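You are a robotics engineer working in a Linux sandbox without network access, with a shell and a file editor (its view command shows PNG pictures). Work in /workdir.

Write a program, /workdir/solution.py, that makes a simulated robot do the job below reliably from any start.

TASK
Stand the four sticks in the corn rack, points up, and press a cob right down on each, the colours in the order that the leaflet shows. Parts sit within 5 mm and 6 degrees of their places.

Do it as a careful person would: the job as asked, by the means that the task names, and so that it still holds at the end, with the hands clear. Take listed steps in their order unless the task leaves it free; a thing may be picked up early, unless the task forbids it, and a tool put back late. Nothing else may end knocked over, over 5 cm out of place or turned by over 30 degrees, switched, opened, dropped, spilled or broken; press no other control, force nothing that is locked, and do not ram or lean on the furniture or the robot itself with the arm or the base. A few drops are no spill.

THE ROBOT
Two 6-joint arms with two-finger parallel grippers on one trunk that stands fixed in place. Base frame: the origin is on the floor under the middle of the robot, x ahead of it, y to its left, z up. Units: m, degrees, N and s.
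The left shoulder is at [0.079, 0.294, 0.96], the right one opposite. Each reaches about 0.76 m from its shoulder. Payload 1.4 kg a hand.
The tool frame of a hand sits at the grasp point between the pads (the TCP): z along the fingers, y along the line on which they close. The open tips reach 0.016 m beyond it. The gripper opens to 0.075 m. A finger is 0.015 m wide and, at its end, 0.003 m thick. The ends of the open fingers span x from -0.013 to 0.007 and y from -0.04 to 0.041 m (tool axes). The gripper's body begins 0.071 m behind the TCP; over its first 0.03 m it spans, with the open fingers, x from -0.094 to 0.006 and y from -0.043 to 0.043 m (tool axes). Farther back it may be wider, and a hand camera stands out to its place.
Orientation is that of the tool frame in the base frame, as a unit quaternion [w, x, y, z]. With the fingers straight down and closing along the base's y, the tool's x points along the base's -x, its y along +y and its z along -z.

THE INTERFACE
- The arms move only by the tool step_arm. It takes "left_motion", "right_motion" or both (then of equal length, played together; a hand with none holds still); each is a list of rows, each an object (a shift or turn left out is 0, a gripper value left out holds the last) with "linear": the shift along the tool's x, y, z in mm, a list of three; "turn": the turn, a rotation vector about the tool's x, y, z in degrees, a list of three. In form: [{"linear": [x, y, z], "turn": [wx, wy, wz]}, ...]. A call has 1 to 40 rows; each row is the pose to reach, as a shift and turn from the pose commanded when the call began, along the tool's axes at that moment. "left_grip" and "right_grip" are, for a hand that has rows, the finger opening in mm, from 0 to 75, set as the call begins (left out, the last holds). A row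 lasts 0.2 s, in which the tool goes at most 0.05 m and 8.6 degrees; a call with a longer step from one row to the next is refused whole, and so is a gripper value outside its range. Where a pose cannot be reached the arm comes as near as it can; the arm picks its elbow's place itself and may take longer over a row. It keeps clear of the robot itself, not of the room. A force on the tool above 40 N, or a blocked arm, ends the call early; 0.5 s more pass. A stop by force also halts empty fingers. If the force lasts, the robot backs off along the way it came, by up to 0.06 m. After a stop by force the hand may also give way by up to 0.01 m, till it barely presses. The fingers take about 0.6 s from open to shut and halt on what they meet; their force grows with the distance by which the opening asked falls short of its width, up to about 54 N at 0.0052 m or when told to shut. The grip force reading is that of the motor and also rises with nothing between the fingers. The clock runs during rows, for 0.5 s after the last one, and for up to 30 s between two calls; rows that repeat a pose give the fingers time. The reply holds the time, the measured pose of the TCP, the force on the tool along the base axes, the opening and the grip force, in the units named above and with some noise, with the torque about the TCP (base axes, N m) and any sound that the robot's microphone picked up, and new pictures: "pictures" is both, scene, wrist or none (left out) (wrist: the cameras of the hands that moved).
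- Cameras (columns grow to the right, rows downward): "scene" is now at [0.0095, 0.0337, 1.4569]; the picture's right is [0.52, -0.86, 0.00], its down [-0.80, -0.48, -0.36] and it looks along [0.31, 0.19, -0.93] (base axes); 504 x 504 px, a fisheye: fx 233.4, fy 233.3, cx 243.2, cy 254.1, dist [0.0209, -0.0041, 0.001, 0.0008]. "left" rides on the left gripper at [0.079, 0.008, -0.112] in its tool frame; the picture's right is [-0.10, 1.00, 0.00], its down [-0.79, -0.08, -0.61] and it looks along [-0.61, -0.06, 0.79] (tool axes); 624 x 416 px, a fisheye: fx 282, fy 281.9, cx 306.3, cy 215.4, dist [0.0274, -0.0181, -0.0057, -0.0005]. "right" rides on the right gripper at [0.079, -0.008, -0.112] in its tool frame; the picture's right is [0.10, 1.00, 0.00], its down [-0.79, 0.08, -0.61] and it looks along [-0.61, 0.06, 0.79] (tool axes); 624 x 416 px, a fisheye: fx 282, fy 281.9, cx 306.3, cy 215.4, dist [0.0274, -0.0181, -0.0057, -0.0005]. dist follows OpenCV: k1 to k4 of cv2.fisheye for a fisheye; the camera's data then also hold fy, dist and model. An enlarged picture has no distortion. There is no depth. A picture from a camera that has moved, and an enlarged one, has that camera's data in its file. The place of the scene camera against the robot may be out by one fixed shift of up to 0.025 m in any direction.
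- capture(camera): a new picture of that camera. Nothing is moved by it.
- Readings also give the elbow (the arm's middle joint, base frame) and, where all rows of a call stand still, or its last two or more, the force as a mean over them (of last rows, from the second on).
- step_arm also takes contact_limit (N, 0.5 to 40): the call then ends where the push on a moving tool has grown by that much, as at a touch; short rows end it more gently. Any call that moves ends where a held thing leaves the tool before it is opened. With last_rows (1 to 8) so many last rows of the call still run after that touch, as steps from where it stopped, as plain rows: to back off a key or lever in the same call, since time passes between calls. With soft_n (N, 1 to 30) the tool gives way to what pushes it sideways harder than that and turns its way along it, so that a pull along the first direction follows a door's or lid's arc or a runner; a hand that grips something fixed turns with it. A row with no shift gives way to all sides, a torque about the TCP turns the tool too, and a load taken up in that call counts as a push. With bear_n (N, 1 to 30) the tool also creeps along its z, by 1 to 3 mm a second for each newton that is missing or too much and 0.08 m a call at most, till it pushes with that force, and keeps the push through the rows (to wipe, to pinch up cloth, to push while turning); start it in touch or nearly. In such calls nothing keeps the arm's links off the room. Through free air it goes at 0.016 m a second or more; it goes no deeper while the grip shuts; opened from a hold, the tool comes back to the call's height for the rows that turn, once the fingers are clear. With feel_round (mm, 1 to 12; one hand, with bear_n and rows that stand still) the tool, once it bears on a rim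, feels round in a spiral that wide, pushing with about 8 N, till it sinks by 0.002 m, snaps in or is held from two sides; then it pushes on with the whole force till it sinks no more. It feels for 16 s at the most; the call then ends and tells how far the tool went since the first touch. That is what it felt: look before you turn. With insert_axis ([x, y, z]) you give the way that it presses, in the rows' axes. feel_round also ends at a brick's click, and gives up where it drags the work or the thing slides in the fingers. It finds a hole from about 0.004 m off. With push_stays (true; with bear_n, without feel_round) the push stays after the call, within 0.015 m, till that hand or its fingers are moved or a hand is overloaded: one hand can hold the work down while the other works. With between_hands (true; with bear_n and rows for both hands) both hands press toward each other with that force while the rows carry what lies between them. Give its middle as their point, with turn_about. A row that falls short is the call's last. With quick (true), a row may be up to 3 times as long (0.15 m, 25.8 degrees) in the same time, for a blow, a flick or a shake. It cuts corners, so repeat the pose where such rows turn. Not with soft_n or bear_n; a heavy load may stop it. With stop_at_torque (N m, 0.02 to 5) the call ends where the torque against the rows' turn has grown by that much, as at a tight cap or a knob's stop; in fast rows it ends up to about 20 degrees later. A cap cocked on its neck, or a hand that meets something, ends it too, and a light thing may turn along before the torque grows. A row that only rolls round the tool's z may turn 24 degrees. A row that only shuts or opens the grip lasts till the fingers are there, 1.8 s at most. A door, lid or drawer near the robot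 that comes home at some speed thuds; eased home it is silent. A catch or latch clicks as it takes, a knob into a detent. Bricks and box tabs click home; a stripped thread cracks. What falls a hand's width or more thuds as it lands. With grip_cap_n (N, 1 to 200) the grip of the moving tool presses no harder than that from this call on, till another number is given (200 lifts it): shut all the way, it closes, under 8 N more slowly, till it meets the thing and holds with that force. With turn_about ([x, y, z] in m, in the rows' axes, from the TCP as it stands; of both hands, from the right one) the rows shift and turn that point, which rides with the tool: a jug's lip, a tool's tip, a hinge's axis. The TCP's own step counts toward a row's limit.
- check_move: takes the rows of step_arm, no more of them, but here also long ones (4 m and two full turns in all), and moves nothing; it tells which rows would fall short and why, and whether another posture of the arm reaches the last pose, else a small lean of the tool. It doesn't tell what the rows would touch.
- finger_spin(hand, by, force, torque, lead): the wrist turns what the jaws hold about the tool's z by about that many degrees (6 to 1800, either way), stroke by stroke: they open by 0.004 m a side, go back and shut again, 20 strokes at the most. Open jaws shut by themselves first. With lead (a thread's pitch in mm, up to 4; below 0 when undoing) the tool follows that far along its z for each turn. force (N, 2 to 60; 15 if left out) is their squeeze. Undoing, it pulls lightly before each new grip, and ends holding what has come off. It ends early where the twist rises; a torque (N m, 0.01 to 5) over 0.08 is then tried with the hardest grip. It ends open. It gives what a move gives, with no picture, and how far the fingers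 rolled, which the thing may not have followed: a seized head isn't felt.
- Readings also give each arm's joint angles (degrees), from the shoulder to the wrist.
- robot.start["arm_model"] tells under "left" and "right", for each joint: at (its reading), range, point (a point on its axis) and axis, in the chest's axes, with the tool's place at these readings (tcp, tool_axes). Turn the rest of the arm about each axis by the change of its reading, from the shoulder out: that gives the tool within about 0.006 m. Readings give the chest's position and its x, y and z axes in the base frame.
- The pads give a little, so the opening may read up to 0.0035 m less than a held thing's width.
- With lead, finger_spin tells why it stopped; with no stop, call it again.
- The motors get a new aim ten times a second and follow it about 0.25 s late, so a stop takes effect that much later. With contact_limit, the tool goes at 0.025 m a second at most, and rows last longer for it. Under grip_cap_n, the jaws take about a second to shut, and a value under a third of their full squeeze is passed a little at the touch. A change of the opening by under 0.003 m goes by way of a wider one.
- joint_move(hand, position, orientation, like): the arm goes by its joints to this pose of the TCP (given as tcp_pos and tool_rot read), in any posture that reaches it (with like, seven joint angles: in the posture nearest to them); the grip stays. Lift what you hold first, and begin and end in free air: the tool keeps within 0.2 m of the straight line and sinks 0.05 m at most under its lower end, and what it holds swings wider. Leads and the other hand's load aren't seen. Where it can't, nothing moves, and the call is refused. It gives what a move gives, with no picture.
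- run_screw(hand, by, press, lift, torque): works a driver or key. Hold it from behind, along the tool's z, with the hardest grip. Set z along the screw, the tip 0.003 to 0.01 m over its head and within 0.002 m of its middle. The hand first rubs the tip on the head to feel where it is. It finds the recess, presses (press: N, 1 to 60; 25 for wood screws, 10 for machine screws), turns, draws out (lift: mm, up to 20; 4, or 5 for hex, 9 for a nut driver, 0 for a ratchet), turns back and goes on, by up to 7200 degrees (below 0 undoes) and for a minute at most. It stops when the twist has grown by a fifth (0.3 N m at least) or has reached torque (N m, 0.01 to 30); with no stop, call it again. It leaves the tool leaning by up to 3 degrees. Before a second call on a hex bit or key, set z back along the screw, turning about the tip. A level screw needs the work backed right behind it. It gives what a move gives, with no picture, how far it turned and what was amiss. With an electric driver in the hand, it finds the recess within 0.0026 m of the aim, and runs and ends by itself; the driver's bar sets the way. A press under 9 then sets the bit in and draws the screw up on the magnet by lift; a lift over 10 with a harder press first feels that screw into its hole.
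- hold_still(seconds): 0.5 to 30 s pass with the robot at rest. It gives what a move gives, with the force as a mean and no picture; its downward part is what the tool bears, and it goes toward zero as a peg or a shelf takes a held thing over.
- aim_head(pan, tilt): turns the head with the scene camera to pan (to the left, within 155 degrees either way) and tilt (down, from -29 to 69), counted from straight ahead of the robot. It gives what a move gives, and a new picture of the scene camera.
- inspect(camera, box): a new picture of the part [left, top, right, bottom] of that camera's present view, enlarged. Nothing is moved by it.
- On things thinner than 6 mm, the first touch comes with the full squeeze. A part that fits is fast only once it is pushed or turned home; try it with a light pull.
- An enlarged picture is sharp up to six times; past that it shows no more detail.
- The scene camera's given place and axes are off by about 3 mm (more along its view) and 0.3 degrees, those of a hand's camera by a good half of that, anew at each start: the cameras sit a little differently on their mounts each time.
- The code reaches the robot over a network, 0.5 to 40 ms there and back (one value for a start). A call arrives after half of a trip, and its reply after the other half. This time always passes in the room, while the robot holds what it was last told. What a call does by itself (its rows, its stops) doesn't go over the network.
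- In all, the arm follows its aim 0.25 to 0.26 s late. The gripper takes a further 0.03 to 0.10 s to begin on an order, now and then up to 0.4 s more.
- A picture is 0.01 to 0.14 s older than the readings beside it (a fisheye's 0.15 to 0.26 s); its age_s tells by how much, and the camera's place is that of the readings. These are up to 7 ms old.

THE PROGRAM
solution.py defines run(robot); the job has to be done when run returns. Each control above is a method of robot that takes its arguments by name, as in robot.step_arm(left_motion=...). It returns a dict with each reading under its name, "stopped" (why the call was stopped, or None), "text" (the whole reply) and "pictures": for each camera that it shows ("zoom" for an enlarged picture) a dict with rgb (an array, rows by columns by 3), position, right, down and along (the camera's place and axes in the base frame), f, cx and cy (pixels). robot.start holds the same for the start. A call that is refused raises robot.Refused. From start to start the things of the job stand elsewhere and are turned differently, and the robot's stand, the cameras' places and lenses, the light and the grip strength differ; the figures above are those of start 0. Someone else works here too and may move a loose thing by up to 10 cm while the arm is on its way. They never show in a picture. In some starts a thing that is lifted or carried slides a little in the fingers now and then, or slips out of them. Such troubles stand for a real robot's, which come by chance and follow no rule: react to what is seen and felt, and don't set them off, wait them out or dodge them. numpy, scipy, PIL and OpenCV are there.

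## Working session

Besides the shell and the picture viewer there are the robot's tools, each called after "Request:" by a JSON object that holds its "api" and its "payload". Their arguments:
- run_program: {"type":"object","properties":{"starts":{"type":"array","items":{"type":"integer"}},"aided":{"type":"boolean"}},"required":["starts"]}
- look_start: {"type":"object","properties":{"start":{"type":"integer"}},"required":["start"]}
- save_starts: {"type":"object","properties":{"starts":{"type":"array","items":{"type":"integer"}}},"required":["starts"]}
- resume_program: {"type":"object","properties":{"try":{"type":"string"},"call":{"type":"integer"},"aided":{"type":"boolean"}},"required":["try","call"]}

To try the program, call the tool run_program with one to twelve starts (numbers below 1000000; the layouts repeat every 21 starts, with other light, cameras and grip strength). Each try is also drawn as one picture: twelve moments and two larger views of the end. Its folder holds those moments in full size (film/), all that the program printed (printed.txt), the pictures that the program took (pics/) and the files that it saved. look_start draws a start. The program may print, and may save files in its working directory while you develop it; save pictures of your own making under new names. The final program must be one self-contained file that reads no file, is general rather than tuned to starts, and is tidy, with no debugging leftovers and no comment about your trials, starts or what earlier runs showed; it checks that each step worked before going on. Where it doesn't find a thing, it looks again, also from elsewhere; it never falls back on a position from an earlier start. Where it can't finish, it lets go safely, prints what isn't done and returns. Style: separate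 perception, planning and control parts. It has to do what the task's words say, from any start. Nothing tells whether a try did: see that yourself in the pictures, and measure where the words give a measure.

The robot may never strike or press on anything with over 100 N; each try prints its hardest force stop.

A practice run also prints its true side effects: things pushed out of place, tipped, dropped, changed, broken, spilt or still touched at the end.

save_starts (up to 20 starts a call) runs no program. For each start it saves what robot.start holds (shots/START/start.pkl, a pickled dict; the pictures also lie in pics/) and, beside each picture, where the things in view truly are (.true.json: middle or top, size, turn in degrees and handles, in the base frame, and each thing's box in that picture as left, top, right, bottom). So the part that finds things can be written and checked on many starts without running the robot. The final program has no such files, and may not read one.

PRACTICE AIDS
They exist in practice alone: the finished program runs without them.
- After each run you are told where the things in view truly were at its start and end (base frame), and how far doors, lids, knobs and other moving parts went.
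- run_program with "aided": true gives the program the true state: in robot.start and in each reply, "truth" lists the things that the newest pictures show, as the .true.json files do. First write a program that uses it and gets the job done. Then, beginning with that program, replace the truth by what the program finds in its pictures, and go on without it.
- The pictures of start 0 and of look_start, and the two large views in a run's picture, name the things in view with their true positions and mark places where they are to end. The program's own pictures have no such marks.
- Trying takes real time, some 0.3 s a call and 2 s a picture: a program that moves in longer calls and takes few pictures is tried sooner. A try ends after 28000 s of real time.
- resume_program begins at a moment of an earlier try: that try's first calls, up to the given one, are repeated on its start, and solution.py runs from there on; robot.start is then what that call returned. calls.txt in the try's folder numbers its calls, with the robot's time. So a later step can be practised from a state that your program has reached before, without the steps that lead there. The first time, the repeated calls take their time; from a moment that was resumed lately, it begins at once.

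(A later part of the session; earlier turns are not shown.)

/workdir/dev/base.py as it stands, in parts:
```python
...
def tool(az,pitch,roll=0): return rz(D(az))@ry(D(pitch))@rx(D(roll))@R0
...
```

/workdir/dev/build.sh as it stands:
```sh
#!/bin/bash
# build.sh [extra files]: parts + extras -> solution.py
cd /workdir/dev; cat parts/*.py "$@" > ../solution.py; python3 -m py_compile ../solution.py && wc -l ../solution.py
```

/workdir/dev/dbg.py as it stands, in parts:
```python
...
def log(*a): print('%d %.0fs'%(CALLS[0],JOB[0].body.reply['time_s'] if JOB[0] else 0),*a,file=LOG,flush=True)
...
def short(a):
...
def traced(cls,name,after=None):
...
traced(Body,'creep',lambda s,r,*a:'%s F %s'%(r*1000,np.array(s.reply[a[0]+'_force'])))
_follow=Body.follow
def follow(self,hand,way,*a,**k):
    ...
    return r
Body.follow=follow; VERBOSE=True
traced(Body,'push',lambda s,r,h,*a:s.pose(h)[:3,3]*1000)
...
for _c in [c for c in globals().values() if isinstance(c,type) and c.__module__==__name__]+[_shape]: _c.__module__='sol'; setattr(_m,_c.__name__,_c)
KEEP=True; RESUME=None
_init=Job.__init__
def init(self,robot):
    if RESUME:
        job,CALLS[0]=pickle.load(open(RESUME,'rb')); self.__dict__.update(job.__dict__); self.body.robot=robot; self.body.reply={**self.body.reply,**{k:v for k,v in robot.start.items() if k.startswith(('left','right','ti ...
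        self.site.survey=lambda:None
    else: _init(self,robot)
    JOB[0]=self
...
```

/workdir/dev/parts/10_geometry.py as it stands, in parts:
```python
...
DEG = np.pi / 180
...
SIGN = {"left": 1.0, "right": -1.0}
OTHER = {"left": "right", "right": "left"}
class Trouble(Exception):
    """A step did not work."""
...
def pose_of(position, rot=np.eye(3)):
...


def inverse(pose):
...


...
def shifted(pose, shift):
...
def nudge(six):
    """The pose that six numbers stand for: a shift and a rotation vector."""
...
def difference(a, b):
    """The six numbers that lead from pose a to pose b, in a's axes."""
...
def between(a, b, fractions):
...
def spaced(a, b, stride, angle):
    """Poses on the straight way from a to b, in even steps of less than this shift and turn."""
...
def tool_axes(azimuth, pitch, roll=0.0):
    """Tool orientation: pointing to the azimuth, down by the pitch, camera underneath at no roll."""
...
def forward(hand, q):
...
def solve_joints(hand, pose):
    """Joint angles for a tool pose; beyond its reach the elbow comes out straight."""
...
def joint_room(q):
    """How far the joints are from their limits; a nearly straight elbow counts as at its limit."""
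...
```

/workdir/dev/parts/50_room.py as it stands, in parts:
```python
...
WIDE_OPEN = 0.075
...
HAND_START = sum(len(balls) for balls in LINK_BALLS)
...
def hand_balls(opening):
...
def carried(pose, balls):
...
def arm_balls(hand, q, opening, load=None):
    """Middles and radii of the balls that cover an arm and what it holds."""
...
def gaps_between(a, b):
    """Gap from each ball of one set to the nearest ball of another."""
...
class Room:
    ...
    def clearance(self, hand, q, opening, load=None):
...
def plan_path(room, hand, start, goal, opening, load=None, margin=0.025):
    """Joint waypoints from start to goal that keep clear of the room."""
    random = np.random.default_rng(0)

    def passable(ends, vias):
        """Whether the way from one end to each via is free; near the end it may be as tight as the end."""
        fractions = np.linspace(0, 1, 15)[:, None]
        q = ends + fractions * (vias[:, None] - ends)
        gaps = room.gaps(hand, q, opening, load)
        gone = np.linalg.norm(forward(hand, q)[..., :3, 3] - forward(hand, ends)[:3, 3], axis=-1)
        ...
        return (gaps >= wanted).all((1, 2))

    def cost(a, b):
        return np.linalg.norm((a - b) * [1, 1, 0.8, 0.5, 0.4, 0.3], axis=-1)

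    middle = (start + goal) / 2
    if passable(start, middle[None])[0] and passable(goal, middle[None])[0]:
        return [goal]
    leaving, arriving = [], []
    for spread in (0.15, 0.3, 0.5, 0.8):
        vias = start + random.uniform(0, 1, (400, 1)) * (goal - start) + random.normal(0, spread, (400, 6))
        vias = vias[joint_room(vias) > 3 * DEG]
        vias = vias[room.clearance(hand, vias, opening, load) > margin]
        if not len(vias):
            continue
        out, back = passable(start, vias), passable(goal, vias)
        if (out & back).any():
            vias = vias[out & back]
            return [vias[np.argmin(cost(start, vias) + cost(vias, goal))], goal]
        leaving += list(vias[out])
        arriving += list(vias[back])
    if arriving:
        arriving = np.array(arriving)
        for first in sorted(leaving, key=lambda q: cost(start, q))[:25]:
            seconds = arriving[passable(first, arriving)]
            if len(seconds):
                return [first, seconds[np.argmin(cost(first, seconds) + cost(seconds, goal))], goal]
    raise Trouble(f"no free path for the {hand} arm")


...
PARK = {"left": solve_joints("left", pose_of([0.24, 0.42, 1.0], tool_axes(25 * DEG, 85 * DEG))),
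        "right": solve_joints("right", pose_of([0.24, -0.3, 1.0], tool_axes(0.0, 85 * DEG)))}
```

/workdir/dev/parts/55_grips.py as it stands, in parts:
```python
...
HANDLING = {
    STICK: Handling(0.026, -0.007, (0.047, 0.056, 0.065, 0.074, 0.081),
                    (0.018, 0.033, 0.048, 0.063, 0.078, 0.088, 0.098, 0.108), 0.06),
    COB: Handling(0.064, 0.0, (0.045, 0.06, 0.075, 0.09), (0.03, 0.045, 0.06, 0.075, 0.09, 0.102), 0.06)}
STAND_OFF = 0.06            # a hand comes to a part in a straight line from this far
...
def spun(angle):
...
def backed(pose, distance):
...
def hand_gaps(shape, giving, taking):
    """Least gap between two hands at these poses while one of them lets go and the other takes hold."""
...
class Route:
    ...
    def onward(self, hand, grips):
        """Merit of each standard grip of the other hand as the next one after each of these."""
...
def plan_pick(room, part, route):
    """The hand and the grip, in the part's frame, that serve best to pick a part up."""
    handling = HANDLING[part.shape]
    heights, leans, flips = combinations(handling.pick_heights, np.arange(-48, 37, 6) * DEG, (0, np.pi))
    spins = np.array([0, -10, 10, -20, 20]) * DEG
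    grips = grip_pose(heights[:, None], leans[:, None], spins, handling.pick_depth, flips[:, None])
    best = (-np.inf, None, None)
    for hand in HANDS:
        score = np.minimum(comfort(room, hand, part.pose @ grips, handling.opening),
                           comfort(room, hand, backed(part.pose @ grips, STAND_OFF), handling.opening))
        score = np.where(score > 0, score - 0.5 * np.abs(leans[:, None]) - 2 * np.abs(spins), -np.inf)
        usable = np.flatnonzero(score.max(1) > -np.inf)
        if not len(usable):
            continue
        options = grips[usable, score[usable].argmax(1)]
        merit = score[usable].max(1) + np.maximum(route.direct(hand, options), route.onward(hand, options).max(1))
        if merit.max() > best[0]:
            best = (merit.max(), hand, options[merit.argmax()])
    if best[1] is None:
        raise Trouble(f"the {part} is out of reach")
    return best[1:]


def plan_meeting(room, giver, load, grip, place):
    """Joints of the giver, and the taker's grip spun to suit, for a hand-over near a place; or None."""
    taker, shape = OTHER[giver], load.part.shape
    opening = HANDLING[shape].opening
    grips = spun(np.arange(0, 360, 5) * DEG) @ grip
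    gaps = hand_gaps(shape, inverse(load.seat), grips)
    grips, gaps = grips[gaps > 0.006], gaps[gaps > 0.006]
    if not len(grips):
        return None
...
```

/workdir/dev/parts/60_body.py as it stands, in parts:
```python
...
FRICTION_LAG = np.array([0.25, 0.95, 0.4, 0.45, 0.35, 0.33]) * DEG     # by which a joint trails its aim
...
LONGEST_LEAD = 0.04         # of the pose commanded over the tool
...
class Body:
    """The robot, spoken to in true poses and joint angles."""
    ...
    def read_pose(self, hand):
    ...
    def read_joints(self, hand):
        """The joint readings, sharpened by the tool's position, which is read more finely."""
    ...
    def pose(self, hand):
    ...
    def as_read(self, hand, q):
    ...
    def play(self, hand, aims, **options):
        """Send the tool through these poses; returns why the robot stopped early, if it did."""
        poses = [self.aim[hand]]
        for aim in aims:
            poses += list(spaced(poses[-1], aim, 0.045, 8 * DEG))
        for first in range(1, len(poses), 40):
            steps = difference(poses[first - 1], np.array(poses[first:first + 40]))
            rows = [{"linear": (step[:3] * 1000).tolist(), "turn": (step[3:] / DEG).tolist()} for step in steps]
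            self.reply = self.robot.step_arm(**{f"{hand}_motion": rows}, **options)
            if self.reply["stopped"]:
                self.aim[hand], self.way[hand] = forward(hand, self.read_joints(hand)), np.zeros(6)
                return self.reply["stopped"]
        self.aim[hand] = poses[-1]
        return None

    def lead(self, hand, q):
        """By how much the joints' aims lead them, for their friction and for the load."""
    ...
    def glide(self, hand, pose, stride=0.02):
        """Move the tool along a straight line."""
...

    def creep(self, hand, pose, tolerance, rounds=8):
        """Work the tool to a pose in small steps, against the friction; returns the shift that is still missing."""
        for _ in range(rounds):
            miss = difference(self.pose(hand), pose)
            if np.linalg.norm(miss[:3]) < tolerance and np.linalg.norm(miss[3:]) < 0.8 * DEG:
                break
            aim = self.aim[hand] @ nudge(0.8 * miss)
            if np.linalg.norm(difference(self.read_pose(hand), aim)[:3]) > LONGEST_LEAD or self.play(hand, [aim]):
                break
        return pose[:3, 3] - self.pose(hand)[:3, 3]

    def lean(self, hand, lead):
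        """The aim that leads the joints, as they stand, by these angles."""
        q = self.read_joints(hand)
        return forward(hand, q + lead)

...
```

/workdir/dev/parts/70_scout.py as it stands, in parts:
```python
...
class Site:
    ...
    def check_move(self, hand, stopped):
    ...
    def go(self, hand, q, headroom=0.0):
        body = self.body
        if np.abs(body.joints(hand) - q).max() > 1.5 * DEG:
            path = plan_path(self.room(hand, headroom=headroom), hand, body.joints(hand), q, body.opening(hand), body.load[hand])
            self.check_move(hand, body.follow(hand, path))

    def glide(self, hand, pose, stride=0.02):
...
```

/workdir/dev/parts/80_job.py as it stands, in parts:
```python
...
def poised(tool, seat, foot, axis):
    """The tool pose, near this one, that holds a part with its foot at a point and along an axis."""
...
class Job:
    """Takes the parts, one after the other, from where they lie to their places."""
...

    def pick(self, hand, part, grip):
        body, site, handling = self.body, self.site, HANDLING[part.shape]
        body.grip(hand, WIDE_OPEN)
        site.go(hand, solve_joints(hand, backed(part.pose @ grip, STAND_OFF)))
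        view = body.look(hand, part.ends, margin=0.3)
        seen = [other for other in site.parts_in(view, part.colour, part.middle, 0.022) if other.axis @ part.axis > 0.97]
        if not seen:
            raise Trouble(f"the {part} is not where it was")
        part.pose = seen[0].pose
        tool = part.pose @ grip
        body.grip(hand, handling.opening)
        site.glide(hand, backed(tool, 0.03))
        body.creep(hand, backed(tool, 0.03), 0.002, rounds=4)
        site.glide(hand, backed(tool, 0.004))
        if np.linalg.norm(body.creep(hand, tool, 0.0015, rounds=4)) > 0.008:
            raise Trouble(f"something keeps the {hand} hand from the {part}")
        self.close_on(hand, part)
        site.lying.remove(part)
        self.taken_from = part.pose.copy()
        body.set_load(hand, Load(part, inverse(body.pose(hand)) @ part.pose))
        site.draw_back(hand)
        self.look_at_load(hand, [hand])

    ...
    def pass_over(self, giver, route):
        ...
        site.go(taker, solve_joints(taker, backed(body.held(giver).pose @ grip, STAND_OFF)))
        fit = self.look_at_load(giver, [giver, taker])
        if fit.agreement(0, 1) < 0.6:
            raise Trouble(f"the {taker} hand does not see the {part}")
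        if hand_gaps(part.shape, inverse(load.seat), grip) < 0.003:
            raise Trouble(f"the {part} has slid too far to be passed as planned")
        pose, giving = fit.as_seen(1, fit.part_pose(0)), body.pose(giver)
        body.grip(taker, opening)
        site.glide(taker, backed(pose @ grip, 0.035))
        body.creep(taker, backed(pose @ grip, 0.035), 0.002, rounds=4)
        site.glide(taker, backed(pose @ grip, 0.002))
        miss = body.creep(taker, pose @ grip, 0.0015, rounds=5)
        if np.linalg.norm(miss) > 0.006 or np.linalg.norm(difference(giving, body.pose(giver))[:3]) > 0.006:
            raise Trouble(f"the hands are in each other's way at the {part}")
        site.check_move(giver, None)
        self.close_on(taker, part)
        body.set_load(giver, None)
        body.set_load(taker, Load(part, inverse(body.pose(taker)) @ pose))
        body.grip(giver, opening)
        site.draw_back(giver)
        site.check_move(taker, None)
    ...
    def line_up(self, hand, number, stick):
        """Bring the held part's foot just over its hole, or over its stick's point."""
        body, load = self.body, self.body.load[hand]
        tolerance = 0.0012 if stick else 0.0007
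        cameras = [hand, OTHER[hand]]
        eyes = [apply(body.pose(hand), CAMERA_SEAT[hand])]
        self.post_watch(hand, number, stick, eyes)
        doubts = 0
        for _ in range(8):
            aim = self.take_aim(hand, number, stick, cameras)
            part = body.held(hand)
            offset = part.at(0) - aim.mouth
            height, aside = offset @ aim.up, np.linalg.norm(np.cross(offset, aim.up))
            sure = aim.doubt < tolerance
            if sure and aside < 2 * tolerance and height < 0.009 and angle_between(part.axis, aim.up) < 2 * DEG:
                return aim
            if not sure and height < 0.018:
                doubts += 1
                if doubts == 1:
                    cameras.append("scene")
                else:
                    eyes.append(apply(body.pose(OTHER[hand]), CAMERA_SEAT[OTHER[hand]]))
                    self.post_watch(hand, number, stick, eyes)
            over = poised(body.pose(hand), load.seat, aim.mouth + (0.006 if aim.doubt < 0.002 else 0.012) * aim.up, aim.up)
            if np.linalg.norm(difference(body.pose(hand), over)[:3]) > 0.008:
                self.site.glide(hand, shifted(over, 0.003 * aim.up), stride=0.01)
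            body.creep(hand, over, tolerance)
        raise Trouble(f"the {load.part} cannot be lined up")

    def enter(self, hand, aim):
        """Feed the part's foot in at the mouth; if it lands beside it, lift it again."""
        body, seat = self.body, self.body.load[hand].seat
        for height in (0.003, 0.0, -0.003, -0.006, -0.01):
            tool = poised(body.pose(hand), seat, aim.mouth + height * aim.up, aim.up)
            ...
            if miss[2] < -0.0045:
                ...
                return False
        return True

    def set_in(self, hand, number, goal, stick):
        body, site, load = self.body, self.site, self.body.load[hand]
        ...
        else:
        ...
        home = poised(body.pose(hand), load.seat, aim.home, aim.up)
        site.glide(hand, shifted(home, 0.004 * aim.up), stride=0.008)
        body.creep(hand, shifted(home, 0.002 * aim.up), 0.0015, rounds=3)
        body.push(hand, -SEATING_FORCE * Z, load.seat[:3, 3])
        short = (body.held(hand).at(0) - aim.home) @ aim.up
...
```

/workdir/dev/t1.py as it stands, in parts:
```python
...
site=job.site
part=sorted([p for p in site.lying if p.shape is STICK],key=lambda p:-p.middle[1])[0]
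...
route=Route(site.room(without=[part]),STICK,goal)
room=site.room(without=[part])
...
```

```bash
cd /workdir/dev; python3 - <<'E'
p='parts/60_body.py'; s=open(p).read()
a=s.index("    def creep(self"); b=s.index("    def lean(self")
s=s[:a]+'''    def approach(self, hand, pose, direction, tolerance, rounds=3):
        """Bring the tool exactly to a pose, ready to go on in a direction; returns the shift that is still missing.

        Each round backs the joints off and brings them in from the same side, so their friction stays the same.
        """
        q = self.as_read(hand, solve_joints(hand, pose))
        way = np.where(solve_joints(hand, shifted(pose, 0.005 * direction)) < solve_joints(hand, pose), -1.0, 1.0)
        run_up = inverse(forward(hand, q)) @ forward(hand, q - way * (2 * FRICTION_LAG + 0.2 * DEG))
        for _ in range(rounds):
            miss = difference(self.pose(hand), pose)
            if not np.array_equal(way, self.way[hand]) or np.linalg.norm(miss[:3]) > 0.02:
                self.way[hand] = way
                aim = forward(hand, q + self.lead(hand, q))
            elif np.linalg.norm(miss[:3]) > tolerance or np.linalg.norm(miss[3:]) > 0.8 * DEG:
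                aim = self.aim[hand] @ nudge(miss)
            else:
                break
            if np.linalg.norm(difference(forward(hand, q), aim)[:3]) > LONGEST_LEAD:
                break
            start = shifted(aim @ run_up, -0.004 * direction)
            if self.play(hand, [*spaced(self.aim[hand], start, 0.02, 5 * DEG),
                                *between(start, aim, [0, 0.4, 0.7, 0.85, 0.95, 1, 1])]):
                break
        return pose[:3, 3] - self.pose(hand)[:3, 3]

    def feed(self, hand, shift, stride=0.004):
        """Shift the aim, keeping its lead; returns by how much the tool fell short."""
        goal = self.pose(hand)[:3, 3] + shift
        aims = list(spaced(self.aim[hand], shifted(self.aim[hand], shift), stride, DEG))
        self.play(hand, aims + aims[-1:])
        return goal - self.pose(hand)[:3, 3]

'''+s[b:]
s=s.replace('''    def creep_x''','''''')
s=s.replace('''    def lean(self''','''    def creep(self, hand, pose, tolerance, rounds=8):
        """Work the tool to a pose in small steps, without backing off; returns the shift that is still missing."""
        for _ in range(rounds):
            miss = difference(self.pose(hand), pose)
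            if np.linalg.norm(miss[:3]) < tolerance and np.linalg.norm(miss[3:]) < 0.8 * DEG:
                break
            aim, self.way[hand] = self.aim[hand] @ nudge(0.8 * miss), np.zeros(6)
            if np.linalg.norm(difference(self.read_pose(hand), aim)[:3]) > LONGEST_LEAD or self.play(hand, [aim]):
                break
        return pose[:3, 3] - self.pose(hand)[:3, 3]

    def lean(self''')
open(p,'w').write(s)

p='parts/50_room.py'; s=open(p).read()
s=s.replace('''    leaving, arriving = [], []
    for spread in (0.15, 0.3, 0.5, 0.8):
        vias = start + random.uniform(0, 1, (400, 1)) * (goal - start) + random.normal(0, spread, (400, 6))
''','''    leaving, arriving = [], []
    ends = forward(hand, np.array([start, goal]))
    for spread in (0.15, 0.3, 0.5, 0.8):
        vias = start + random.uniform(0, 1, (400, 1)) * (goal - start) + random.normal(0, spread, (400, 6))
        back, up = random.uniform(0, 0.3 * spread + 0.05, (2, 20, 1, 1))
        vias = np.r_[vias, solve_joints(hand, shifted(ends, up * Z - back * ends[:, :3, 2])).reshape(-1, 6)]
''')
open(p,'w').write(s)

p='parts/55_grips.py'; s=open(p).read()
s=s.replace("""        score = np.where(score > 0, score - 0.5 * np.abs(leans[:, None]) - 2 * np.abs(spins), -np.inf)
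""","""        twist = np.abs(solve_joints(hand, part.pose @ grips)[..., 5])
        score = np.where(score > 0, score - 0.5 * np.abs(leans[:, None]) - 2 * np.abs(spins) - 0.2 * twist, -np.inf)
""")
a=s.index("def plan_meeting")
s=s[:a]+'''def meetings(room, giver, load, grip, place):
    """Joints of the giver, and the taker's grip spun to suit, for hand-overs near a place; the best first."""
    taker, shape = OTHER[giver], load.part.shape
    opening = HANDLING[shape].opening
    grips = spun(np.arange(0, 360, 5) * DEG) @ grip
    gaps = hand_gaps(shape, inverse(load.seat), grips)
    waiting = gaps_between(carried(backed(grips, STAND_OFF), hand_balls(WIDE_OPEN)),
                           carried(inverse(load.seat), hand_balls(2 * shape.radius))).min(-1)
    usable = np.flatnonzero((gaps > 0.006) & (waiting > 0.012))
    if not len(usable):
        return
    random = np.random.default_rng(2)
    n = 20000
    which = random.choice(usable, n)
    rot = tool_axes(-SIGN[giver] * random.uniform(-10, 100, n) * DEG, random.uniform(-20, 90, n) * DEG,
                    random.uniform(-100, 100, n) * DEG)
    give = pose_of(place + random.normal(0, [0.04, 0.04, 0.03], (n, 3)), rot)
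    take = give @ load.seat @ grips[which]
    q_give, q_take = solve_joints(giver, give), solve_joints(taker, take)
    q_wait = solve_joints(taker, backed(take, STAND_OFF))
    spare = np.min([joint_room(q) for q in (q_give, q_take, q_wait, solve_joints(giver, backed(give, STAND_OFF)))], 0)
    merit = (np.minimum(gaps[which], 0.018) / 0.018 + 10 * np.minimum(waiting[which], 0.04) + np.minimum(spare, 25 * DEG)
             - 3 * np.linalg.norm(give[:, :3, 3] - place, axis=1) - 3 * give[:, 2, 3]
             - 0.15 * (np.abs(q_give[:, 4:]).sum(1) + np.abs(q_take[:, 4:]).sum(1))
             - 0.3 * np.abs(np.sum(give[:, :3, 1] * take[:, :3, 1], 1)))
    chosen = np.flatnonzero(spare > 10 * DEG)
    chosen = chosen[np.argsort(-merit[chosen])][:600]
    links = arm_balls(giver, q_give[chosen], opening)[0][:, :HAND_START]
    clear = [room.clearance(giver, q_give[chosen], opening, load), room.clearance(taker, q_take[chosen], opening)]
    clear += [gaps_between((links, 0.05), arm_balls(taker, q[chosen], opening)).min(-1) for q in (q_take, q_wait)]
    for k in chosen[np.min(clear, 0) > 0.025][:3]:
        yield q_give[k], grips[which[k]]


def plan_hand_over(room, giver, load, route, place):
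    """Joints of the giver and the grip for the taker, which can get there from where it is parked."""
    taker = OTHER[giver]
    merits = route.onward(giver, inverse(load.seat)[None])[0]
    for k in np.argsort(-merits)[:min(8, np.isfinite(merits).sum())]:
        for q, grip in meetings(room, giver, load, route.grips[k], place):
            waiting = solve_joints(taker, backed(forward(giver, q) @ load.seat @ grip, STAND_OFF))
            shared = replace(room, other_arm=arm_balls(giver, q, 2 * load.part.shape.radius, load))
            if plan_path(shared, taker, PARK[taker], waiting, WIDE_OPEN):
                return q, grip
    raise Trouble(f"no way to pass the {load.part} to the {taker} hand")


'''
open(p,'w').write(s)

p='parts/50_room.py'; s=open(p).read()
s=s.replace('''    raise Trouble(f"no free path for the {hand} arm")
''','''    return None
''').replace('"""Joint waypoints from start to goal that keep clear of the room."""','"""Joint waypoints from start to goal that keep clear of the room, or None."""')
open(p,'w').write(s)
p='parts/70_scout.py'; s=open(p).read()
s=s.replace('''            self.check_move(hand, body.follow(hand, path))
''','''            if path is None:
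                raise Trouble(f"no free path for the {hand} arm")
            self.check_move(hand, body.follow(hand, path))
''')
open(p,'w').write(s)

p='parts/80_job.py'; s=open(p).read()
s=s.replace('''        site.glide(hand, backed(tool, 0.03))
        body.creep(hand, backed(tool, 0.03), 0.002, rounds=4)
        site.glide(hand, backed(tool, 0.004))
        if np.linalg.norm(body.creep(hand, tool, 0.0015, rounds=4)) > 0.008:
''','''        if self.reach(hand, tool) > 0.008:
''')
s=s.replace('''    def pick(self''','''    def reach(self, hand, tool):
        """Take the open fingers straight to a pose round a part; returns how far they stay from it."""
        body, ahead = self.body, tool[:3, 2]
        self.site.glide(hand, backed(tool, 0.045))
        missing = body.approach(hand, backed(tool, 0.035), ahead, 0.0015)
        body.feed(hand, (0.033 + missing @ ahead) * ahead, stride=0.007)
        return np.linalg.norm(body.creep(hand, tool, 0.002, rounds=3))

    def pick(self''')
s=s.replace('''        site.glide(taker, backed(pose @ grip, 0.035))
        body.creep(taker, backed(pose @ grip, 0.035), 0.002, rounds=4)
        site.glide(taker, backed(pose @ grip, 0.002))
        miss = body.creep(taker, pose @ grip, 0.0015, rounds=5)
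        if np.linalg.norm(miss) > 0.006 or''','''        if self.reach(taker, pose @ grip) > 0.006 or''')
s=s.replace('''            if np.linalg.norm(difference(body.pose(hand), over)[:3]) > 0.008:
                self.site.glide(hand, shifted(over, 0.003 * aim.up), stride=0.01)
            body.creep(hand, over, tolerance)
''','''            body.approach(hand, over, -aim.up, tolerance)
''')
a=s.index("        for height in (0.003, 0.0"); b=s.index("    def set_in")
s=s[:a]+'''        body.approach(hand, poised(body.pose(hand), seat, aim.mouth + 0.004 * aim.up, aim.up), -aim.up, 0.0004, rounds=4)
        if -body.feed(hand, -0.016 * aim.up, stride=0.002) @ aim.up < 0.006:
            return True
        self.site.glide(hand, poised(body.pose(hand), seat, aim.mouth + 0.012 * aim.up, aim.up), stride=0.01)
        return False

'''+s[b:]
s=s.replace('''        site.glide(hand, shifted(home, 0.004 * aim.up), stride=0.008)
        body.creep(hand, shifted(home, 0.002 * aim.up), 0.0015, rounds=3)
''','''        body.feed(hand, home[:3, 3] - body.pose(hand)[:3, 3])
''')
open(p,'w').write(s)
p='dbg.py'; s=open(p).read()
s=s.replace("_follow=Body.follow","""_play=Body.play; INAP=[0]
def play(self,hand,aims,**k):
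    r=_play(self,hand,aims,**k)
    if INAP[0] is not 0: MISS.append((INAP[0][:3,3]-self.pose(hand)[:3,3])*1000)
    return r
Body.play=play; _approach=Body.approach; MISS=[]
def approach(self,hand,pose,*a,**k):
    INAP[0]=pose; MISS.clear(); r=_approach(self,hand,pose,*a,**k); INAP[0]=0; log('  approach',hand,*MISS); return r
Body.approach=approach
traced(Body,'feed',lambda s,r,*a:'%s F %s'%(r*1000,np.array(s.reply[a[0]+'_force'])))
_follow=Body.follow""").replace("VERBOSE=True","VERBOSE=False").replace("INAP[0] is not 0","np.ndim(INAP[0])")
s=s.replace("RESUME=None","RESUME='/workdir/runs/018_start7/state_wood0.pkl'")
open(p,'w').write(s)
E
./build.sh dbg.py; python3 t1.py
```

```text
2227 ../solution.py
[-49.95  26.36  48.52 -47.03  45.59 -96.03]
[ 11.77  52.26 -23.26  74.26  46.6   84.  ]
[ 91.82 104.73 109.67 138.3  149.01 159.71 171.31 169.57 158.6  101.27 101.27 101.4  101.4  101.16 101.54 100.51 105.84  95.47  90.28  92.72  82.5   76.72  75.93  68.39  61.31  56.77  52.39  45.01
  95.47  90.28  92.72  82.5   76.72  75.93  68.39  61.31  56.77  52.39  45.01]
[[ 11.77  52.26 -23.26  74.26  46.6   84.  ]]
0.013061285018920898
```

Request:
{"api": "resume_program", "payload": {"try": "018_start7", "call": 57, "aided": true}}

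```text
start 7: the program crashed; ended at 113 s after 0 calls; force stops 0; side effects: none; picture: runs/019_start7/film.png
truly, at the start (base frame, m): corn rack middle [0.582, 0.124, 0.762], turned -84.0 degrees; corn stick middle [0.408, -0.084, 0.759], turned -72.0 degrees; corn stick middle [0.419, -0.116, 0.759], turned -72.0 degrees; corn stick middle [0.429, -0.149, 0.759], turned -72.0 degrees; corn stick middle [0.439, -0.181, 0.759], turned -72.0 degrees; yellow corn cob middle [0.396, 0.182, 0.765], turned -89.0 degrees; purple corn cob middle [0.394, 0.336, 0.765], turned -89.0 degrees; white corn cob middle [0.397, 0.105, 0.765], turned -89.0 degrees; red corn cob middle [0.395, 0.259, 0.765], turned -89.0 degrees; cob tray middle [0.395, 0.221, 0.747], turned -89.0 degrees; stick rest middle [0.421, -0.133, 0.748], turned -72.0 degrees
truly, at the end (base frame, m): corn rack middle [0.582, 0.124, 0.762], turned -84.0 degrees; corn stick middle [0.408, -0.084, 0.759], turned -72.0 degrees; corn stick middle [0.419, -0.116, 0.759], turned -72.0 degrees; corn stick middle [0.429, -0.149, 0.759], turned -72.0 degrees; corn stick middle [0.439, -0.181, 0.759], turned -72.0 degrees; yellow corn cob middle [0.396, 0.182, 0.765], turned -89.0 degrees; purple corn cob middle [0.394, 0.336, 0.765], turned -89.0 degrees; white corn cob middle [0.397, 0.105, 0.765], turned -89.0 degrees; red corn cob middle [0.395, 0.259, 0.765], turned -89.0 degrees; stick rest middle [0.421, -0.133, 0.748], turned -72.0 degrees; cob tray middle [0.395, 0.221, 0.747], turned -89.0 degrees
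Traceback (most recent call last):
  File "solution.py", line 2225, in run
    try: _run(Spy(robot))
         ~~~~^^^^^^^^^^^^
  File "solution.py", line 2116, in run
    job.do()
    ~~~~~~^^
  File "solution.py", line 1872, in do
    self.supply("wood", number)
    ~~~~~~~~~~~^^^^^^^^^^^^^^^^
  File "solution.py", line 2206, in supply
    pickle.dump((self,CALLS[0]),open('state_%s%d.pkl'%(colour,number),'wb')); self.body.robot=robot; self.site.calibration.sights=sights
    ~~~~~~~~~~~^^^^^^^^^^^^^^^^^^^^^^^^^^^^^^^^^^^^^^^^^^^^^^^^^^^^^^^^^^^^^
AttributeError: Can't get local object 'init.<locals>.<lambda>'
```

```bash
cd /workdir/dev; sed -i 's/self.site.survey=lambda:None/Site.survey=lambda s:None/' dbg.py; ./build.sh dbg.py
```

```text
2227 ../solution.py
```

Request:
{"api": "resume_program", "payload": {"try": "018_start7", "call": 57, "aided": true}}

```text
start 7: the program crashed; ended at 437 s after 177 calls; force stops 0; side effects: none; picture: runs/020_start7/film.png
truly, at the start (base frame, m): corn rack middle [0.582, 0.124, 0.762], turned -84.0 degrees; corn stick middle [0.408, -0.084, 0.759], turned -72.0 degrees; corn stick middle [0.419, -0.116, 0.759], turned -72.0 degrees; corn stick middle [0.429, -0.149, 0.759], turned -72.0 degrees; corn stick middle [0.439, -0.181, 0.759], turned -72.0 degrees; yellow corn cob middle [0.396, 0.182, 0.765], turned -89.0 degrees; purple corn cob middle [0.394, 0.336, 0.765], turned -89.0 degrees; white corn cob middle [0.397, 0.105, 0.765], turned -89.0 degrees; red corn cob middle [0.395, 0.259, 0.765], turned -89.0 degrees; cob tray middle [0.395, 0.221, 0.747], turned -89.0 degrees; stick rest middle [0.421, -0.133, 0.748], turned -72.0 degrees
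truly, at the end (base frame, m): corn rack middle [0.582, 0.124, 0.762], turned -84.0 degrees; corn stick middle [0.571, 0.229, 0.812], turned 3.0 degrees; corn stick middle [0.578, 0.159, 0.812], turned 11.0 degrees; corn stick middle [0.429, -0.149, 0.759], turned -72.0 degrees; corn stick middle [0.439, -0.181, 0.759], turned -72.0 degrees; yellow corn cob middle [0.396, 0.182, 0.765], turned -89.0 degrees; purple corn cob middle [0.394, 0.336, 0.765], turned -89.0 degrees; white corn cob middle [0.397, 0.105, 0.765], turned -89.0 degrees; red corn cob middle [0.395, 0.259, 0.765], turned -89.0 degrees; stick rest middle [0.421, -0.133, 0.748], turned -72.0 degrees; cob tray middle [0.395, 0.221, 0.747], turned -89.0 degrees; corn leaflet middle [0.809, -0.171, 0.873], turned -91.0 degrees
stick for hole 3: the stick is not where it was
stick for hole 3: the stick is not where it was
Traceback (most recent call last):
  File "solution.py", line 2225, in run
    try: _run(Spy(robot))
         ~~~~^^^^^^^^^^^^
  File "solution.py", line 2116, in run
    job.do()
    ~~~~~~^^
  File "solution.py", line 1872, in do
    self.supply("wood", number)
    ~~~~~~~~~~~^^^^^^^^^^^^^^^^
  File "solution.py", line 2207, in supply
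    _supply(self,colour,number)
    ~~~~~~~^^^^^^^^^^^^^^^^^^^^
  File "solution.py", line 2170, in g
    r=f(self,*a,**k)
  File "solution.py", line 1901, in supply
    raise Trouble("gave up")
sol.Trouble: gave up
```

```bash
cd /workdir/runs/020_start7; cut -c1-170 log.txt | grep -v "^ " | awk '!/fit0/ || NR>60'
```

```text
57 113s supply wood 0
58 113s   find wood -> [[402, -79, 755], [412, -112, 756], [423, -144, 755], [432, -177, 756]]
58 113s pick right stick .
65 132s   approach right [-0.9  0.6  1.8] [-0.9 -0.4 -0.1]
66 134s   feed right . -> [-0.6 -0.9  0.3] F [-0.4  1.   1.6]
67 134s   creep right . . -> [-0.7 -0.9 -0.6] F [2.3 2.2 1.3]
68 135s   close_on right stick -> 0.0058
71 138s pass_over right .
82 159s   approach left [ 1.4  0.1 -1.6] [-1.3  0.5 -2.8] [-0.1  0.8  1.1]
83 161s   feed left . -> [ 1.5 -1.7  1. ] F [-2.   1.   2.1]
84 162s   creep left . . -> [-1.3 -1.  -0.8] F [-3.6  0.9  2.1]
85 163s   close_on left stick -> 0.0054
91 167s set_in left 0 . .
99 187s   take_aim left 0 . . -> offset [ 3.6  2.7 22.7] tilt 1.1 doubt 3.46 grip [ -0.9  -0.7 109.4] truth [0.573, 0.227, 0.874] tilt 1
102 195s   approach left [-0.5 -1.  -0.6] [-0.1  0.7  0.9] [ 0.6  0.3 -0.2]
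106 197s   take_aim left 0 . . -> offset [ 0.2 -1.9 13.1] tilt 0.3 doubt 0.33 grip [ -1.3  -1.1 108.8] truth [0.57, 0.227, 0.863] tilt 0
109 205s   approach left [ 0.7 -0.1  0.3] [ 0.3 -0.9  1.5] [-0.5  0.4 -1.8]
113 207s   take_aim left 0 . . -> offset [ 0.3 -3.5  7.5] tilt 0.3 doubt 0.32 grip [ -1.   -1.1 109. ] truth [0.571, 0.226, 0.857] tilt 0
116 216s   approach left [-1.7  1.1 -0.5] [ 2.8 -0.7 -0.3] [ 0.2 -0.7  0.5]
120 218s   take_aim left 0 . . -> offset [-0.4  0.6  5.4] tilt 0.2 doubt 0.30 grip [ -1.1  -0.9 109.1] truth [0.57, 0.23, 0.855] tilt 0
124 228s   approach left [-1.1  0.  -0.2] [0.3 0.4 0.4] [0.1 0.2 0.6] [-0.8 -0.2 -0.8]
125 231s   feed left . -> [-4.   0.6 -9.8] F [-0.5  0.   3.5]
126 232s   enter left . -> False
131 236s   take_aim left 0 . . -> offset [-7.6  0.9 14.3] tilt 3.2 doubt 0.34 grip [ -0.9  -0.6 109.6] truth [0.567, 0.23, 0.864] tilt 3
134 243s   approach left [ 0.7 -0.8  0.7] [-0.4  0.1 -0.9] [-0.2 -0.4  0.1]
138 246s   take_aim left 0 . . -> offset [-0.2  0.3  7.3] tilt 0.2 doubt 0.31 grip [ -1.   -0.8 108.8] truth [0.571, 0.229, 0.857] tilt 0
142 256s   approach left [-0.9  0.3 -0. ] [1.3 0.7 0.6] [-0.6  0.6 -0.8] [ 0.3 -0.3 -1.2]
143 258s   feed left . -> [-0.6 -0.2  0.8] F [ 0.7 -0.1  2.1]
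143 258s   enter left . -> True
144 260s   feed left . -> [-0.2 -0.1 -0.3] F [0.3 0.2 2.3]
146 265s   push left . . -> [563.1 235.9 856.2]
146 265s   creep left . . -> [-0.2 -0.2  0. ] F [-3.3  0.1 -0.3]
149 268s supply wood 1
152 277s   find wood -> [[412, -112, 755], [422, -144, 756], [433, -177, 755]]
152 277s pick right stick .
160 297s   approach right [1.3 0.6 2.4] [-0.1  1.2  1.6] [ 0.2 -0.2 -1.8]
161 299s   feed right . -> [0.4 0.9 1.7] F [-0.9  0.6  2.6]
161 299s   creep right . . -> [ 0.6  0.7 -0.3] F [-0.9  0.6  2.6]
162 300s   close_on right stick -> 0.0055
165 302s pass_over right .
177 326s   approach left [-1.7 -0.4 -1.2] [-0.5 -0.2 -1.5] [ 1.3 -0.7  0.6]
178 328s   feed left . -> [ 0.1 -0.9  2.1] F [-2.7  2.   1.2]
179 329s   creep left . . -> [ 0.5 -0.2  1. ] F [-3.5  1.2  1.6]
180 330s   close_on left stick -> 0.0057
186 334s set_in left 1 . .
194 352s     fit017 ['l*', 'r*'] stick agree 0.98 0.94 moved [-0.1 -0.9 -0.7 -0.2  0.2 -0. ] views [-2.4 -0.1  0.1 -0.  -0.1 -0.1] [-2.  -0.5 -1.8  0.  -0.2 -0. ]
194 352s   take_aim left 1 . . -> offset [ 0.7 -2.6 23.3] tilt 0.7 doubt 0.36 grip [ -0.4   0.3 107.6] truth [0.578, 0.157, 0.873] tilt 1
197 360s   approach left [ 0.  -0.8  1. ] [1.  1.5 3.4] [-1.   0.3 -3. ]
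201 362s     fit018 ['l*', 'r*'] stick agree 1.00 0.94 moved [ 0.3  0.7  0.3  0.1 -0.1 -0. ] views [-2.2  0.5  0.9 -0.1 -0.1 -0.1] [-1.7  0.1 -2.2  0.  -0.1 -0. ]
201 362s   take_aim left 1 . . -> offset [ 2.3  0.8 10.1] tilt 0.6 doubt 0.31 grip [ -0.6  -0.2 107.3] truth [0.579, 0.16, 0.86] tilt 1
203 369s   approach left [0.8 0.2 0.3] [-0.7 -0.1 -0.1]
207 371s     fit019 ['l*', 'r*'] stick agree 1.00 0.94 moved [-0.1 -0.4  0.1 -0.   0.   0. ] views [-2.4  0.4  0.6 -0.  -0.1 -0.1] [-1.6 -0.1 -1.8  0.  -0.1 -0. ]
207 371s   take_aim left 1 . . -> offset [ 0.4 -0.   5.9] tilt 0.1 doubt 0.30 grip [ -0.5   0.2 107.1] truth [0.578, 0.159, 0.856] tilt 0
211 382s   approach left [ 0.3 -0.8 -1. ] [-1.2  0.7 -0.2] [ 0.5 -0.4 -0. ] [-0.3 -0.6 -1.2]
212 384s   feed left . -> [-1.5  1.6 -2.6] F [-0.5  0.3  2.7]
212 384s   enter left . -> True
213 387s   feed left . -> [-1.6  0.8 -0.3] F [ 1.6 -0.8  2. ]
215 391s   push left . . -> [570.9 164.  854.2]
219 394s   creep left . . -> [ 0.   0.9 -0.1] F [ 2.2 -0.7 -0.4]
222 397s supply wood 2
225 405s   find wood -> [[446, -106, 756], [423, -144, 755], [434, -177, 753]]
225 405s pick left stick .
229 418s PRINT stick for hole 3: the stick is not where it was
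229 418s get_clear
231 424s   find wood -> [[447, -106, 755], [422, -144, 755], [433, -177, 755]]
231 424s pick left stick .
234 437s PRINT stick for hole 3: the stick is not where it was
234 437s get_clear
234 437s Traceback (most recent call last):
sol.Trouble: gave up
```

```bash
cd /workdir/dev; cat > exp1.py <<'E'

def line_up(self,hand,number,stick):
    body=self.body; np.set_printoptions(precision=2)
    pose=shifted(body.pose(hand),0.02*Z); q=body.as_read(hand,solve_joints(hand,pose))
    way=np.array([1,1,1,-1,1,1.]); dq=solve_joints(hand, shifted(pose, -0.005*Z)) - solve_joints(hand, pose); way[1:4]=np.sign(dq[1:4]); log('dq',dq/DEG,'q',q/DEG)
    run_up = inverse(forward(hand, q)) @ forward(hand, q - way * (2 * FRICTION_LAG + 0.2 * DEG))
    body.way[hand]=way; aim=forward(hand,q+body.lead(hand,q)); start=shifted(aim@run_up,0.004*Z); p0=forward(hand,q)
    def rep(t): log(t,(body.read_pose(hand)[:3,3]-p0[:3,3])*1000,(body.read_joints(hand)-q)/DEG)
    def wait(): body.reply=body.robot.hold_still(seconds=1.0); rep('   +1s')
    for fr in ([0, 0.4, 0.7, 0.85, 0.95, 1, 1],)*4+(list(np.linspace(0,1,20)),)*3+([0,0,1,1],)*3:
        body.play(hand,[start]+list(between(start,aim,fr))); rep('rep%d'%len(fr))
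    wait(); wait()
    for name,d,n in (('down',-Z,12),('+y',Y,10),('-y',-Y,14),('+x',X,14),('-x',-X,20)):
        for k in range(n):
            body.play(hand,[shifted(body.aim[hand],0.0007*d)]); rep(name)
        wait()
    raise SystemExit
Job.line_up=line_up
E
sed -i "s#RESUME='[^']*'#RESUME='/workdir/runs/020_start7/state_wood1.pkl'#" dbg.py; ./build.sh dbg.py exp1.py; tail -3 /workdir/runs/020_start7/calls.txt
```

```text
2245 ../solution.py
232 436.1 s step_arm
233 437.1 s hold_still
234 437.1 s inspect
```

Request:
{"api": "resume_program", "payload": {"try": "020_start7", "call": 149}}

```text
start 7: the program ran to its end; ended at 432 s after 126 calls; force stops 0; side effects: corn stick1 is still touched; picture: runs/021_start7/film.png
truly, at the start (base frame, m): corn rack middle [0.582, 0.124, 0.762], turned -84.0 degrees; corn stick middle [0.408, -0.084, 0.759], turned -72.0 degrees; corn stick middle [0.419, -0.116, 0.759], turned -72.0 degrees; corn stick middle [0.429, -0.149, 0.759], turned -72.0 degrees; corn stick middle [0.439, -0.181, 0.759], turned -72.0 degrees; yellow corn cob middle [0.396, 0.182, 0.765], turned -89.0 degrees; purple corn cob middle [0.394, 0.336, 0.765], turned -89.0 degrees; white corn cob middle [0.397, 0.105, 0.765], turned -89.0 degrees; red corn cob middle [0.395, 0.259, 0.765], turned -89.0 degrees; cob tray middle [0.395, 0.221, 0.747], turned -89.0 degrees; stick rest middle [0.421, -0.133, 0.748], turned -72.0 degrees
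truly, at the end (base frame, m): corn rack middle [0.582, 0.124, 0.762], turned -84.0 degrees; corn stick middle [0.654, 0.239, 0.773], turned 38.0 degrees; corn stick middle [0.58, 0.225, 0.917], turned -1.0 degrees; corn stick middle [0.429, -0.149, 0.759], turned -72.0 degrees; corn stick middle [0.439, -0.181, 0.759], turned -72.0 degrees; yellow corn cob middle [0.396, 0.182, 0.765], turned -89.0 degrees; purple corn cob middle [0.394, 0.336, 0.765], turned -89.0 degrees; white corn cob middle [0.397, 0.105, 0.765], turned -89.0 degrees; red corn cob middle [0.395, 0.259, 0.765], turned -89.0 degrees; cob tray middle [0.395, 0.221, 0.747], turned -89.0 degrees; stick rest middle [0.421, -0.133, 0.748], turned -72.0 degrees
```

```bash
cd /workdir/runs/021_start7; cut -c1-120 log.txt | awk '/set_in/{f=1} f' | cut -d' ' -f3- | head -100; head -5 log.txt | cut -c1-150
```

```text
set_in left 0 . .
dq [ 0.    0.66  0.51 -1.17  0.    0.  ] q [ -8.73  14.32  33.9  -34.42   1.89  -1.6 ]
rep7 [ 0.22 -0.59 22.66] [-0.08 -1.93  1.24 -3.87  0.11 -0.2 ]
rep7 [ 0.12 -0.39 22.96] [-0.   -2.    1.23 -3.78 -0.1  -0.1 ]
rep7 [-0.18  0.51 23.06] [ 0.07 -2.07  1.39 -3.96  0.02 -0.29]
rep7 [ 1.02  0.31 20.66] [ 0.06 -1.6   1.14 -3.91  0.02 -0.2 ]
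rep20 [-0.18 -0.19 22.46] [-0.07 -1.98  1.42 -4.07  0.21 -0.2 ]
rep20 [ 0.72 -0.89 22.56] [-0.18 -1.78  1.18 -4.06  0.31 -0.1 ]
rep20 [ 0.62 -0.59 21.26] [-0.15 -1.7   1.21 -3.98  0.41 -0.4 ]
rep4 [ 0.52 -0.89 26.16] [-0.14 -2.17  1.22 -4.18  0.22 -0.29]
rep4 [ 0.22 -2.49 25.46] [-0.29 -2.13  1.21 -4.08  0.1  -0.2 ]
rep4 [ 1.22  1.81 26.26] [ 0.25 -2.13  1.16 -4.2  -0.08 -0.1 ]
   +1s [ 1.12  1.91 25.96] [ 0.3  -2.11  1.22 -4.28 -0.2  -0.1 ]
   +1s [ 1.12  2.01 25.76] [ 0.31 -2.1   1.23 -4.27 -0.2  -0.1 ]
down [ 1.12  1.81 22.56] [ 0.25 -1.76  1.27 -4.27 -0.08 -0.1 ]
down [ 0.92  2.11 22.06] [ 0.32 -1.76  1.33 -4.28 -0.19 -0.1 ]
down [ 1.42  2.01 19.96] [ 0.29 -1.45  1.27 -4.29 -0.11 -0.1 ]
down [ 1.42  1.61 18.76] [ 0.24 -1.32  1.27 -4.3  -0.09 -0.1 ]
down [ 1.32  1.71 18.16] [ 0.24 -1.26  1.33 -4.38 -0.09 -0.1 ]
down [ 1.42  1.71 17.66] [ 0.25 -1.18  1.35 -4.47 -0.08 -0.1 ]
down [ 1.52  1.01 17.46] [ 0.17 -1.11  1.35 -4.57 -0.08 -0.09]
down [ 1.32  2.21 15.86] [ 0.3  -0.97  1.56 -4.87 -0.1  -0.1 ]
down [ 1.62  1.41 15.56] [ 0.22 -0.86  1.49 -4.9  -0.09 -0.1 ]
down [ 1.82  1.01 15.16] [ 0.14 -0.74  1.51 -5.09  0.01 -0.1 ]
down [ 2.02  0.71 13.96] [ 0.12 -0.55  1.54 -5.27  0.01 -0.1 ]
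down [ 2.12  1.31 13.16] [ 0.19 -0.45  1.57 -5.36 -0.   -0.1 ]
   +1s [ 2.12  1.31 13.06] [ 0.19 -0.44  1.59 -5.39 -0.   -0.1 ]
+y [ 1.52  1.61 12.56] [ 0.21 -0.48  1.81 -5.59  0.   -0.1 ]
+y [ 1.72  2.11 12.26] [ 0.3  -0.43  1.79 -5.59 -0.1  -0.1 ]
+y [ 1.72  2.21 12.16] [ 0.31 -0.42  1.8  -5.59 -0.1  -0.1 ]
+y [ 1.72  2.21 12.16] [ 0.31 -0.42  1.8  -5.59 -0.1  -0.1 ]
+y [ 1.82  3.41 12.26] [ 0.44 -0.44  1.81 -5.59 -0.09 -0.1 ]
+y [ 1.52  4.81 11.36] [ 0.62 -0.43  1.97 -5.7  -0.19 -0.1 ]
+y [ 1.62  6.41 11.26] [ 0.83 -0.44  2.   -5.69 -0.29 -0.1 ]
+y [ 1.62  6.51 11.26] [ 0.81 -0.45  2.   -5.69 -0.2  -0.1 ]
+y [ 1.72  6.81 10.96] [ 0.88 -0.41  1.99 -5.69 -0.31 -0.1 ]
+y [ 1.52  7.51 10.16] [ 0.99 -0.38  2.07 -5.69 -0.4  -0.1 ]
   +1s [ 1.42  7.61 10.06] [ 1.   -0.39  2.09 -5.68 -0.4  -0.1 ]
-y [ 1.42  7.71 10.06] [ 1.01 -0.39  2.09 -5.68 -0.4  -0.1 ]
-y [ 1.32  7.21 10.06] [ 0.92 -0.4   2.1  -5.68 -0.3  -0.1 ]
-y [1.32 7.01 9.86] [ 0.93 -0.38  2.1  -5.68 -0.39 -0.1 ]
-y [ 1.02  5.81 10.46] [ 0.75 -0.46  2.12 -5.68 -0.28 -0.1 ]
-y [ 1.12  5.71 10.16] [ 0.74 -0.41  2.1  -5.68 -0.29 -0.1 ]
-y [ 1.12  5.91 10.16] [ 0.76 -0.4   2.14 -5.77 -0.28 -0.09]
-y [ 1.02  5.41 10.16] [ 0.71 -0.41  2.14 -5.77 -0.3  -0.1 ]
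-y [ 0.92  5.11 10.16] [ 0.67 -0.42  2.17 -5.8  -0.28 -0.09]
-y [ 0.92  5.01 10.06] [ 0.66 -0.41  2.15 -5.76 -0.28 -0.09]
-y [ 0.82  4.21 10.06] [ 0.51 -0.4   2.15 -5.77 -0.1  -0.1 ]
-y [0.72 3.51 9.96] [ 0.41 -0.39  2.15 -5.76  0.   -0.1 ]
-y [0.52 2.41 9.86] [ 0.24 -0.39  2.16 -5.76  0.11 -0.1 ]
-y [0.32 1.61 9.96] [ 0.12 -0.42  2.17 -5.76  0.21 -0.1 ]
-y [0.32 1.51 9.96] [ 0.11 -0.41  2.17 -5.76  0.2  -0.1 ]
   +1s [0.32 1.41 9.96] [ 0.1  -0.41  2.17 -5.76  0.2  -0.1 ]
+x [0.32 1.51 9.16] [ 0.11 -0.33  2.18 -5.76  0.21 -0.1 ]
+x [0.32 1.51 9.26] [ 0.11 -0.34  2.18 -5.76  0.21 -0.1 ]
+x [0.62 0.81 8.06] [ 0.01 -0.13  2.11 -5.78  0.3  -0.1 ]
+x [0.62 0.71 8.16] [ 0.   -0.14  2.11 -5.79  0.3  -0.1 ]
+x [1.62 0.71 7.66] [ 0.02  0.11  1.89 -5.79  0.3  -0.1 ]
+x [2.72 0.71 8.36] [ 0.03  0.25  1.63 -5.78  0.31 -0.1 ]
+x [3.92 0.41 9.26] [ 0.02  0.39  1.34 -5.77  0.31 -0.1 ]
+x [4.52 1.11 9.16] [ 0.11  0.51  1.23 -5.78  0.3  -0.1 ]
+x [ 5.42  0.21 10.26] [ 0.02  0.59  0.99 -5.79  0.31 -0.1 ]
+x [ 6.32 -0.19 10.06] [-0.    0.8   0.77 -5.77  0.3  -0.1 ]
+x [ 7.22  0.61 11.26] [ 0.1   0.83  0.59 -5.8   0.3  -0.1 ]
+x [ 8.02  0.41 11.66] [ 0.09  0.94  0.4  -5.78  0.3  -0.1 ]
+x [ 8.72  0.51 11.16] [ 0.11  1.12  0.26 -5.8   0.3  -0.1 ]
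+x [ 8.72  0.51 11.16] [ 0.11  1.12  0.26 -5.8   0.3  -0.1 ]
   +1s [ 8.82  0.51 11.26] [ 0.11  1.14  0.22 -5.78  0.3  -0.1 ]
-x [ 8.82  0.51 11.46] [ 0.11  1.11  0.22 -5.77  0.3  -0.1 ]
-x [ 8.82  0.41 11.46] [ 0.1   1.12  0.22 -5.78  0.3  -0.1 ]
-x [ 8.82  0.31 11.46] [ 0.08  1.12  0.21 -5.78  0.33 -0.09]
-x [ 8.82  0.31 11.46] [ 0.08  1.12  0.21 -5.78  0.33 -0.09]
-x [ 8.72  0.11 11.46] [ 0.06  1.11  0.23 -5.77  0.32 -0.09]
-x [ 8.72  0.11 11.46] [ 0.06  1.11  0.23 -5.77  0.32 -0.09]
-x [ 8.62 -0.59 11.46] [-0.01  1.11  0.23 -5.77  0.3  -0.1 ]
-x [ 8.62 -0.59 11.36] [-0.01  1.12  0.24 -5.8   0.3  -0.1 ]
-x [ 8.52 -0.99 11.36] [-0.09  1.11  0.25 -5.8   0.4  -0.1 ]
-x [7.32 0.31 9.06] [ 0.03  1.08  0.58 -5.79  0.41 -0.1 ]
-x [ 5.62 -0.29  6.46] [-0.06  1.05  0.95 -5.77  0.41 -0.1 ]
-x [ 5.62 -0.29  6.36] [-0.06  1.06  0.96 -5.77  0.41 -0.1 ]
-x [ 5.22 -0.09  5.46] [-0.05  1.07  1.08 -5.8   0.42 -0.1 ]
-x [ 3.52 -0.19  3.46] [-0.08  0.96  1.46 -5.77  0.41 -0.1 ]
-x [ 3.52 -0.19  3.36] [-0.08  0.97  1.46 -5.77  0.41 -0.1 ]
-x [2.12 0.31 3.46] [-0.06  0.67  1.8  -5.79  0.41 -0.1 ]
-x [0.72 0.41 1.66] [-0.07  0.6   2.12 -5.79  0.41 -0.1 ]
-x [-0.08  0.21  0.96] [-0.1   0.53  2.3  -5.79  0.4  -0.1 ]
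-x [-0.68  0.11  1.46] [-0.16  0.36  2.43 -5.78  0.51 -0.1 ]
-x [-1.58 -0.19  0.26] [-0.24  0.35  2.7  -5.99  0.62 -0.09]
   +1s [-1.58 -0.19  0.46] [-0.24  0.33  2.7  -5.99  0.62 -0.09]
149 268s supply wood 0
152 279s   find wood -> [[412, -112, 756], [422, -144, 756], [433, -177, 755]]
152 279s pick right stick .
155 289s     fit001 ['r'] stick agree 0.93 moved [-2.3 -0.9  1.1  0.  -0.2  0. ] views
155 289s     fit002 ['r'] stick agree 0.88 moved [ 2.   0.8  0.7 -0.  -1.1  0. ] views
```

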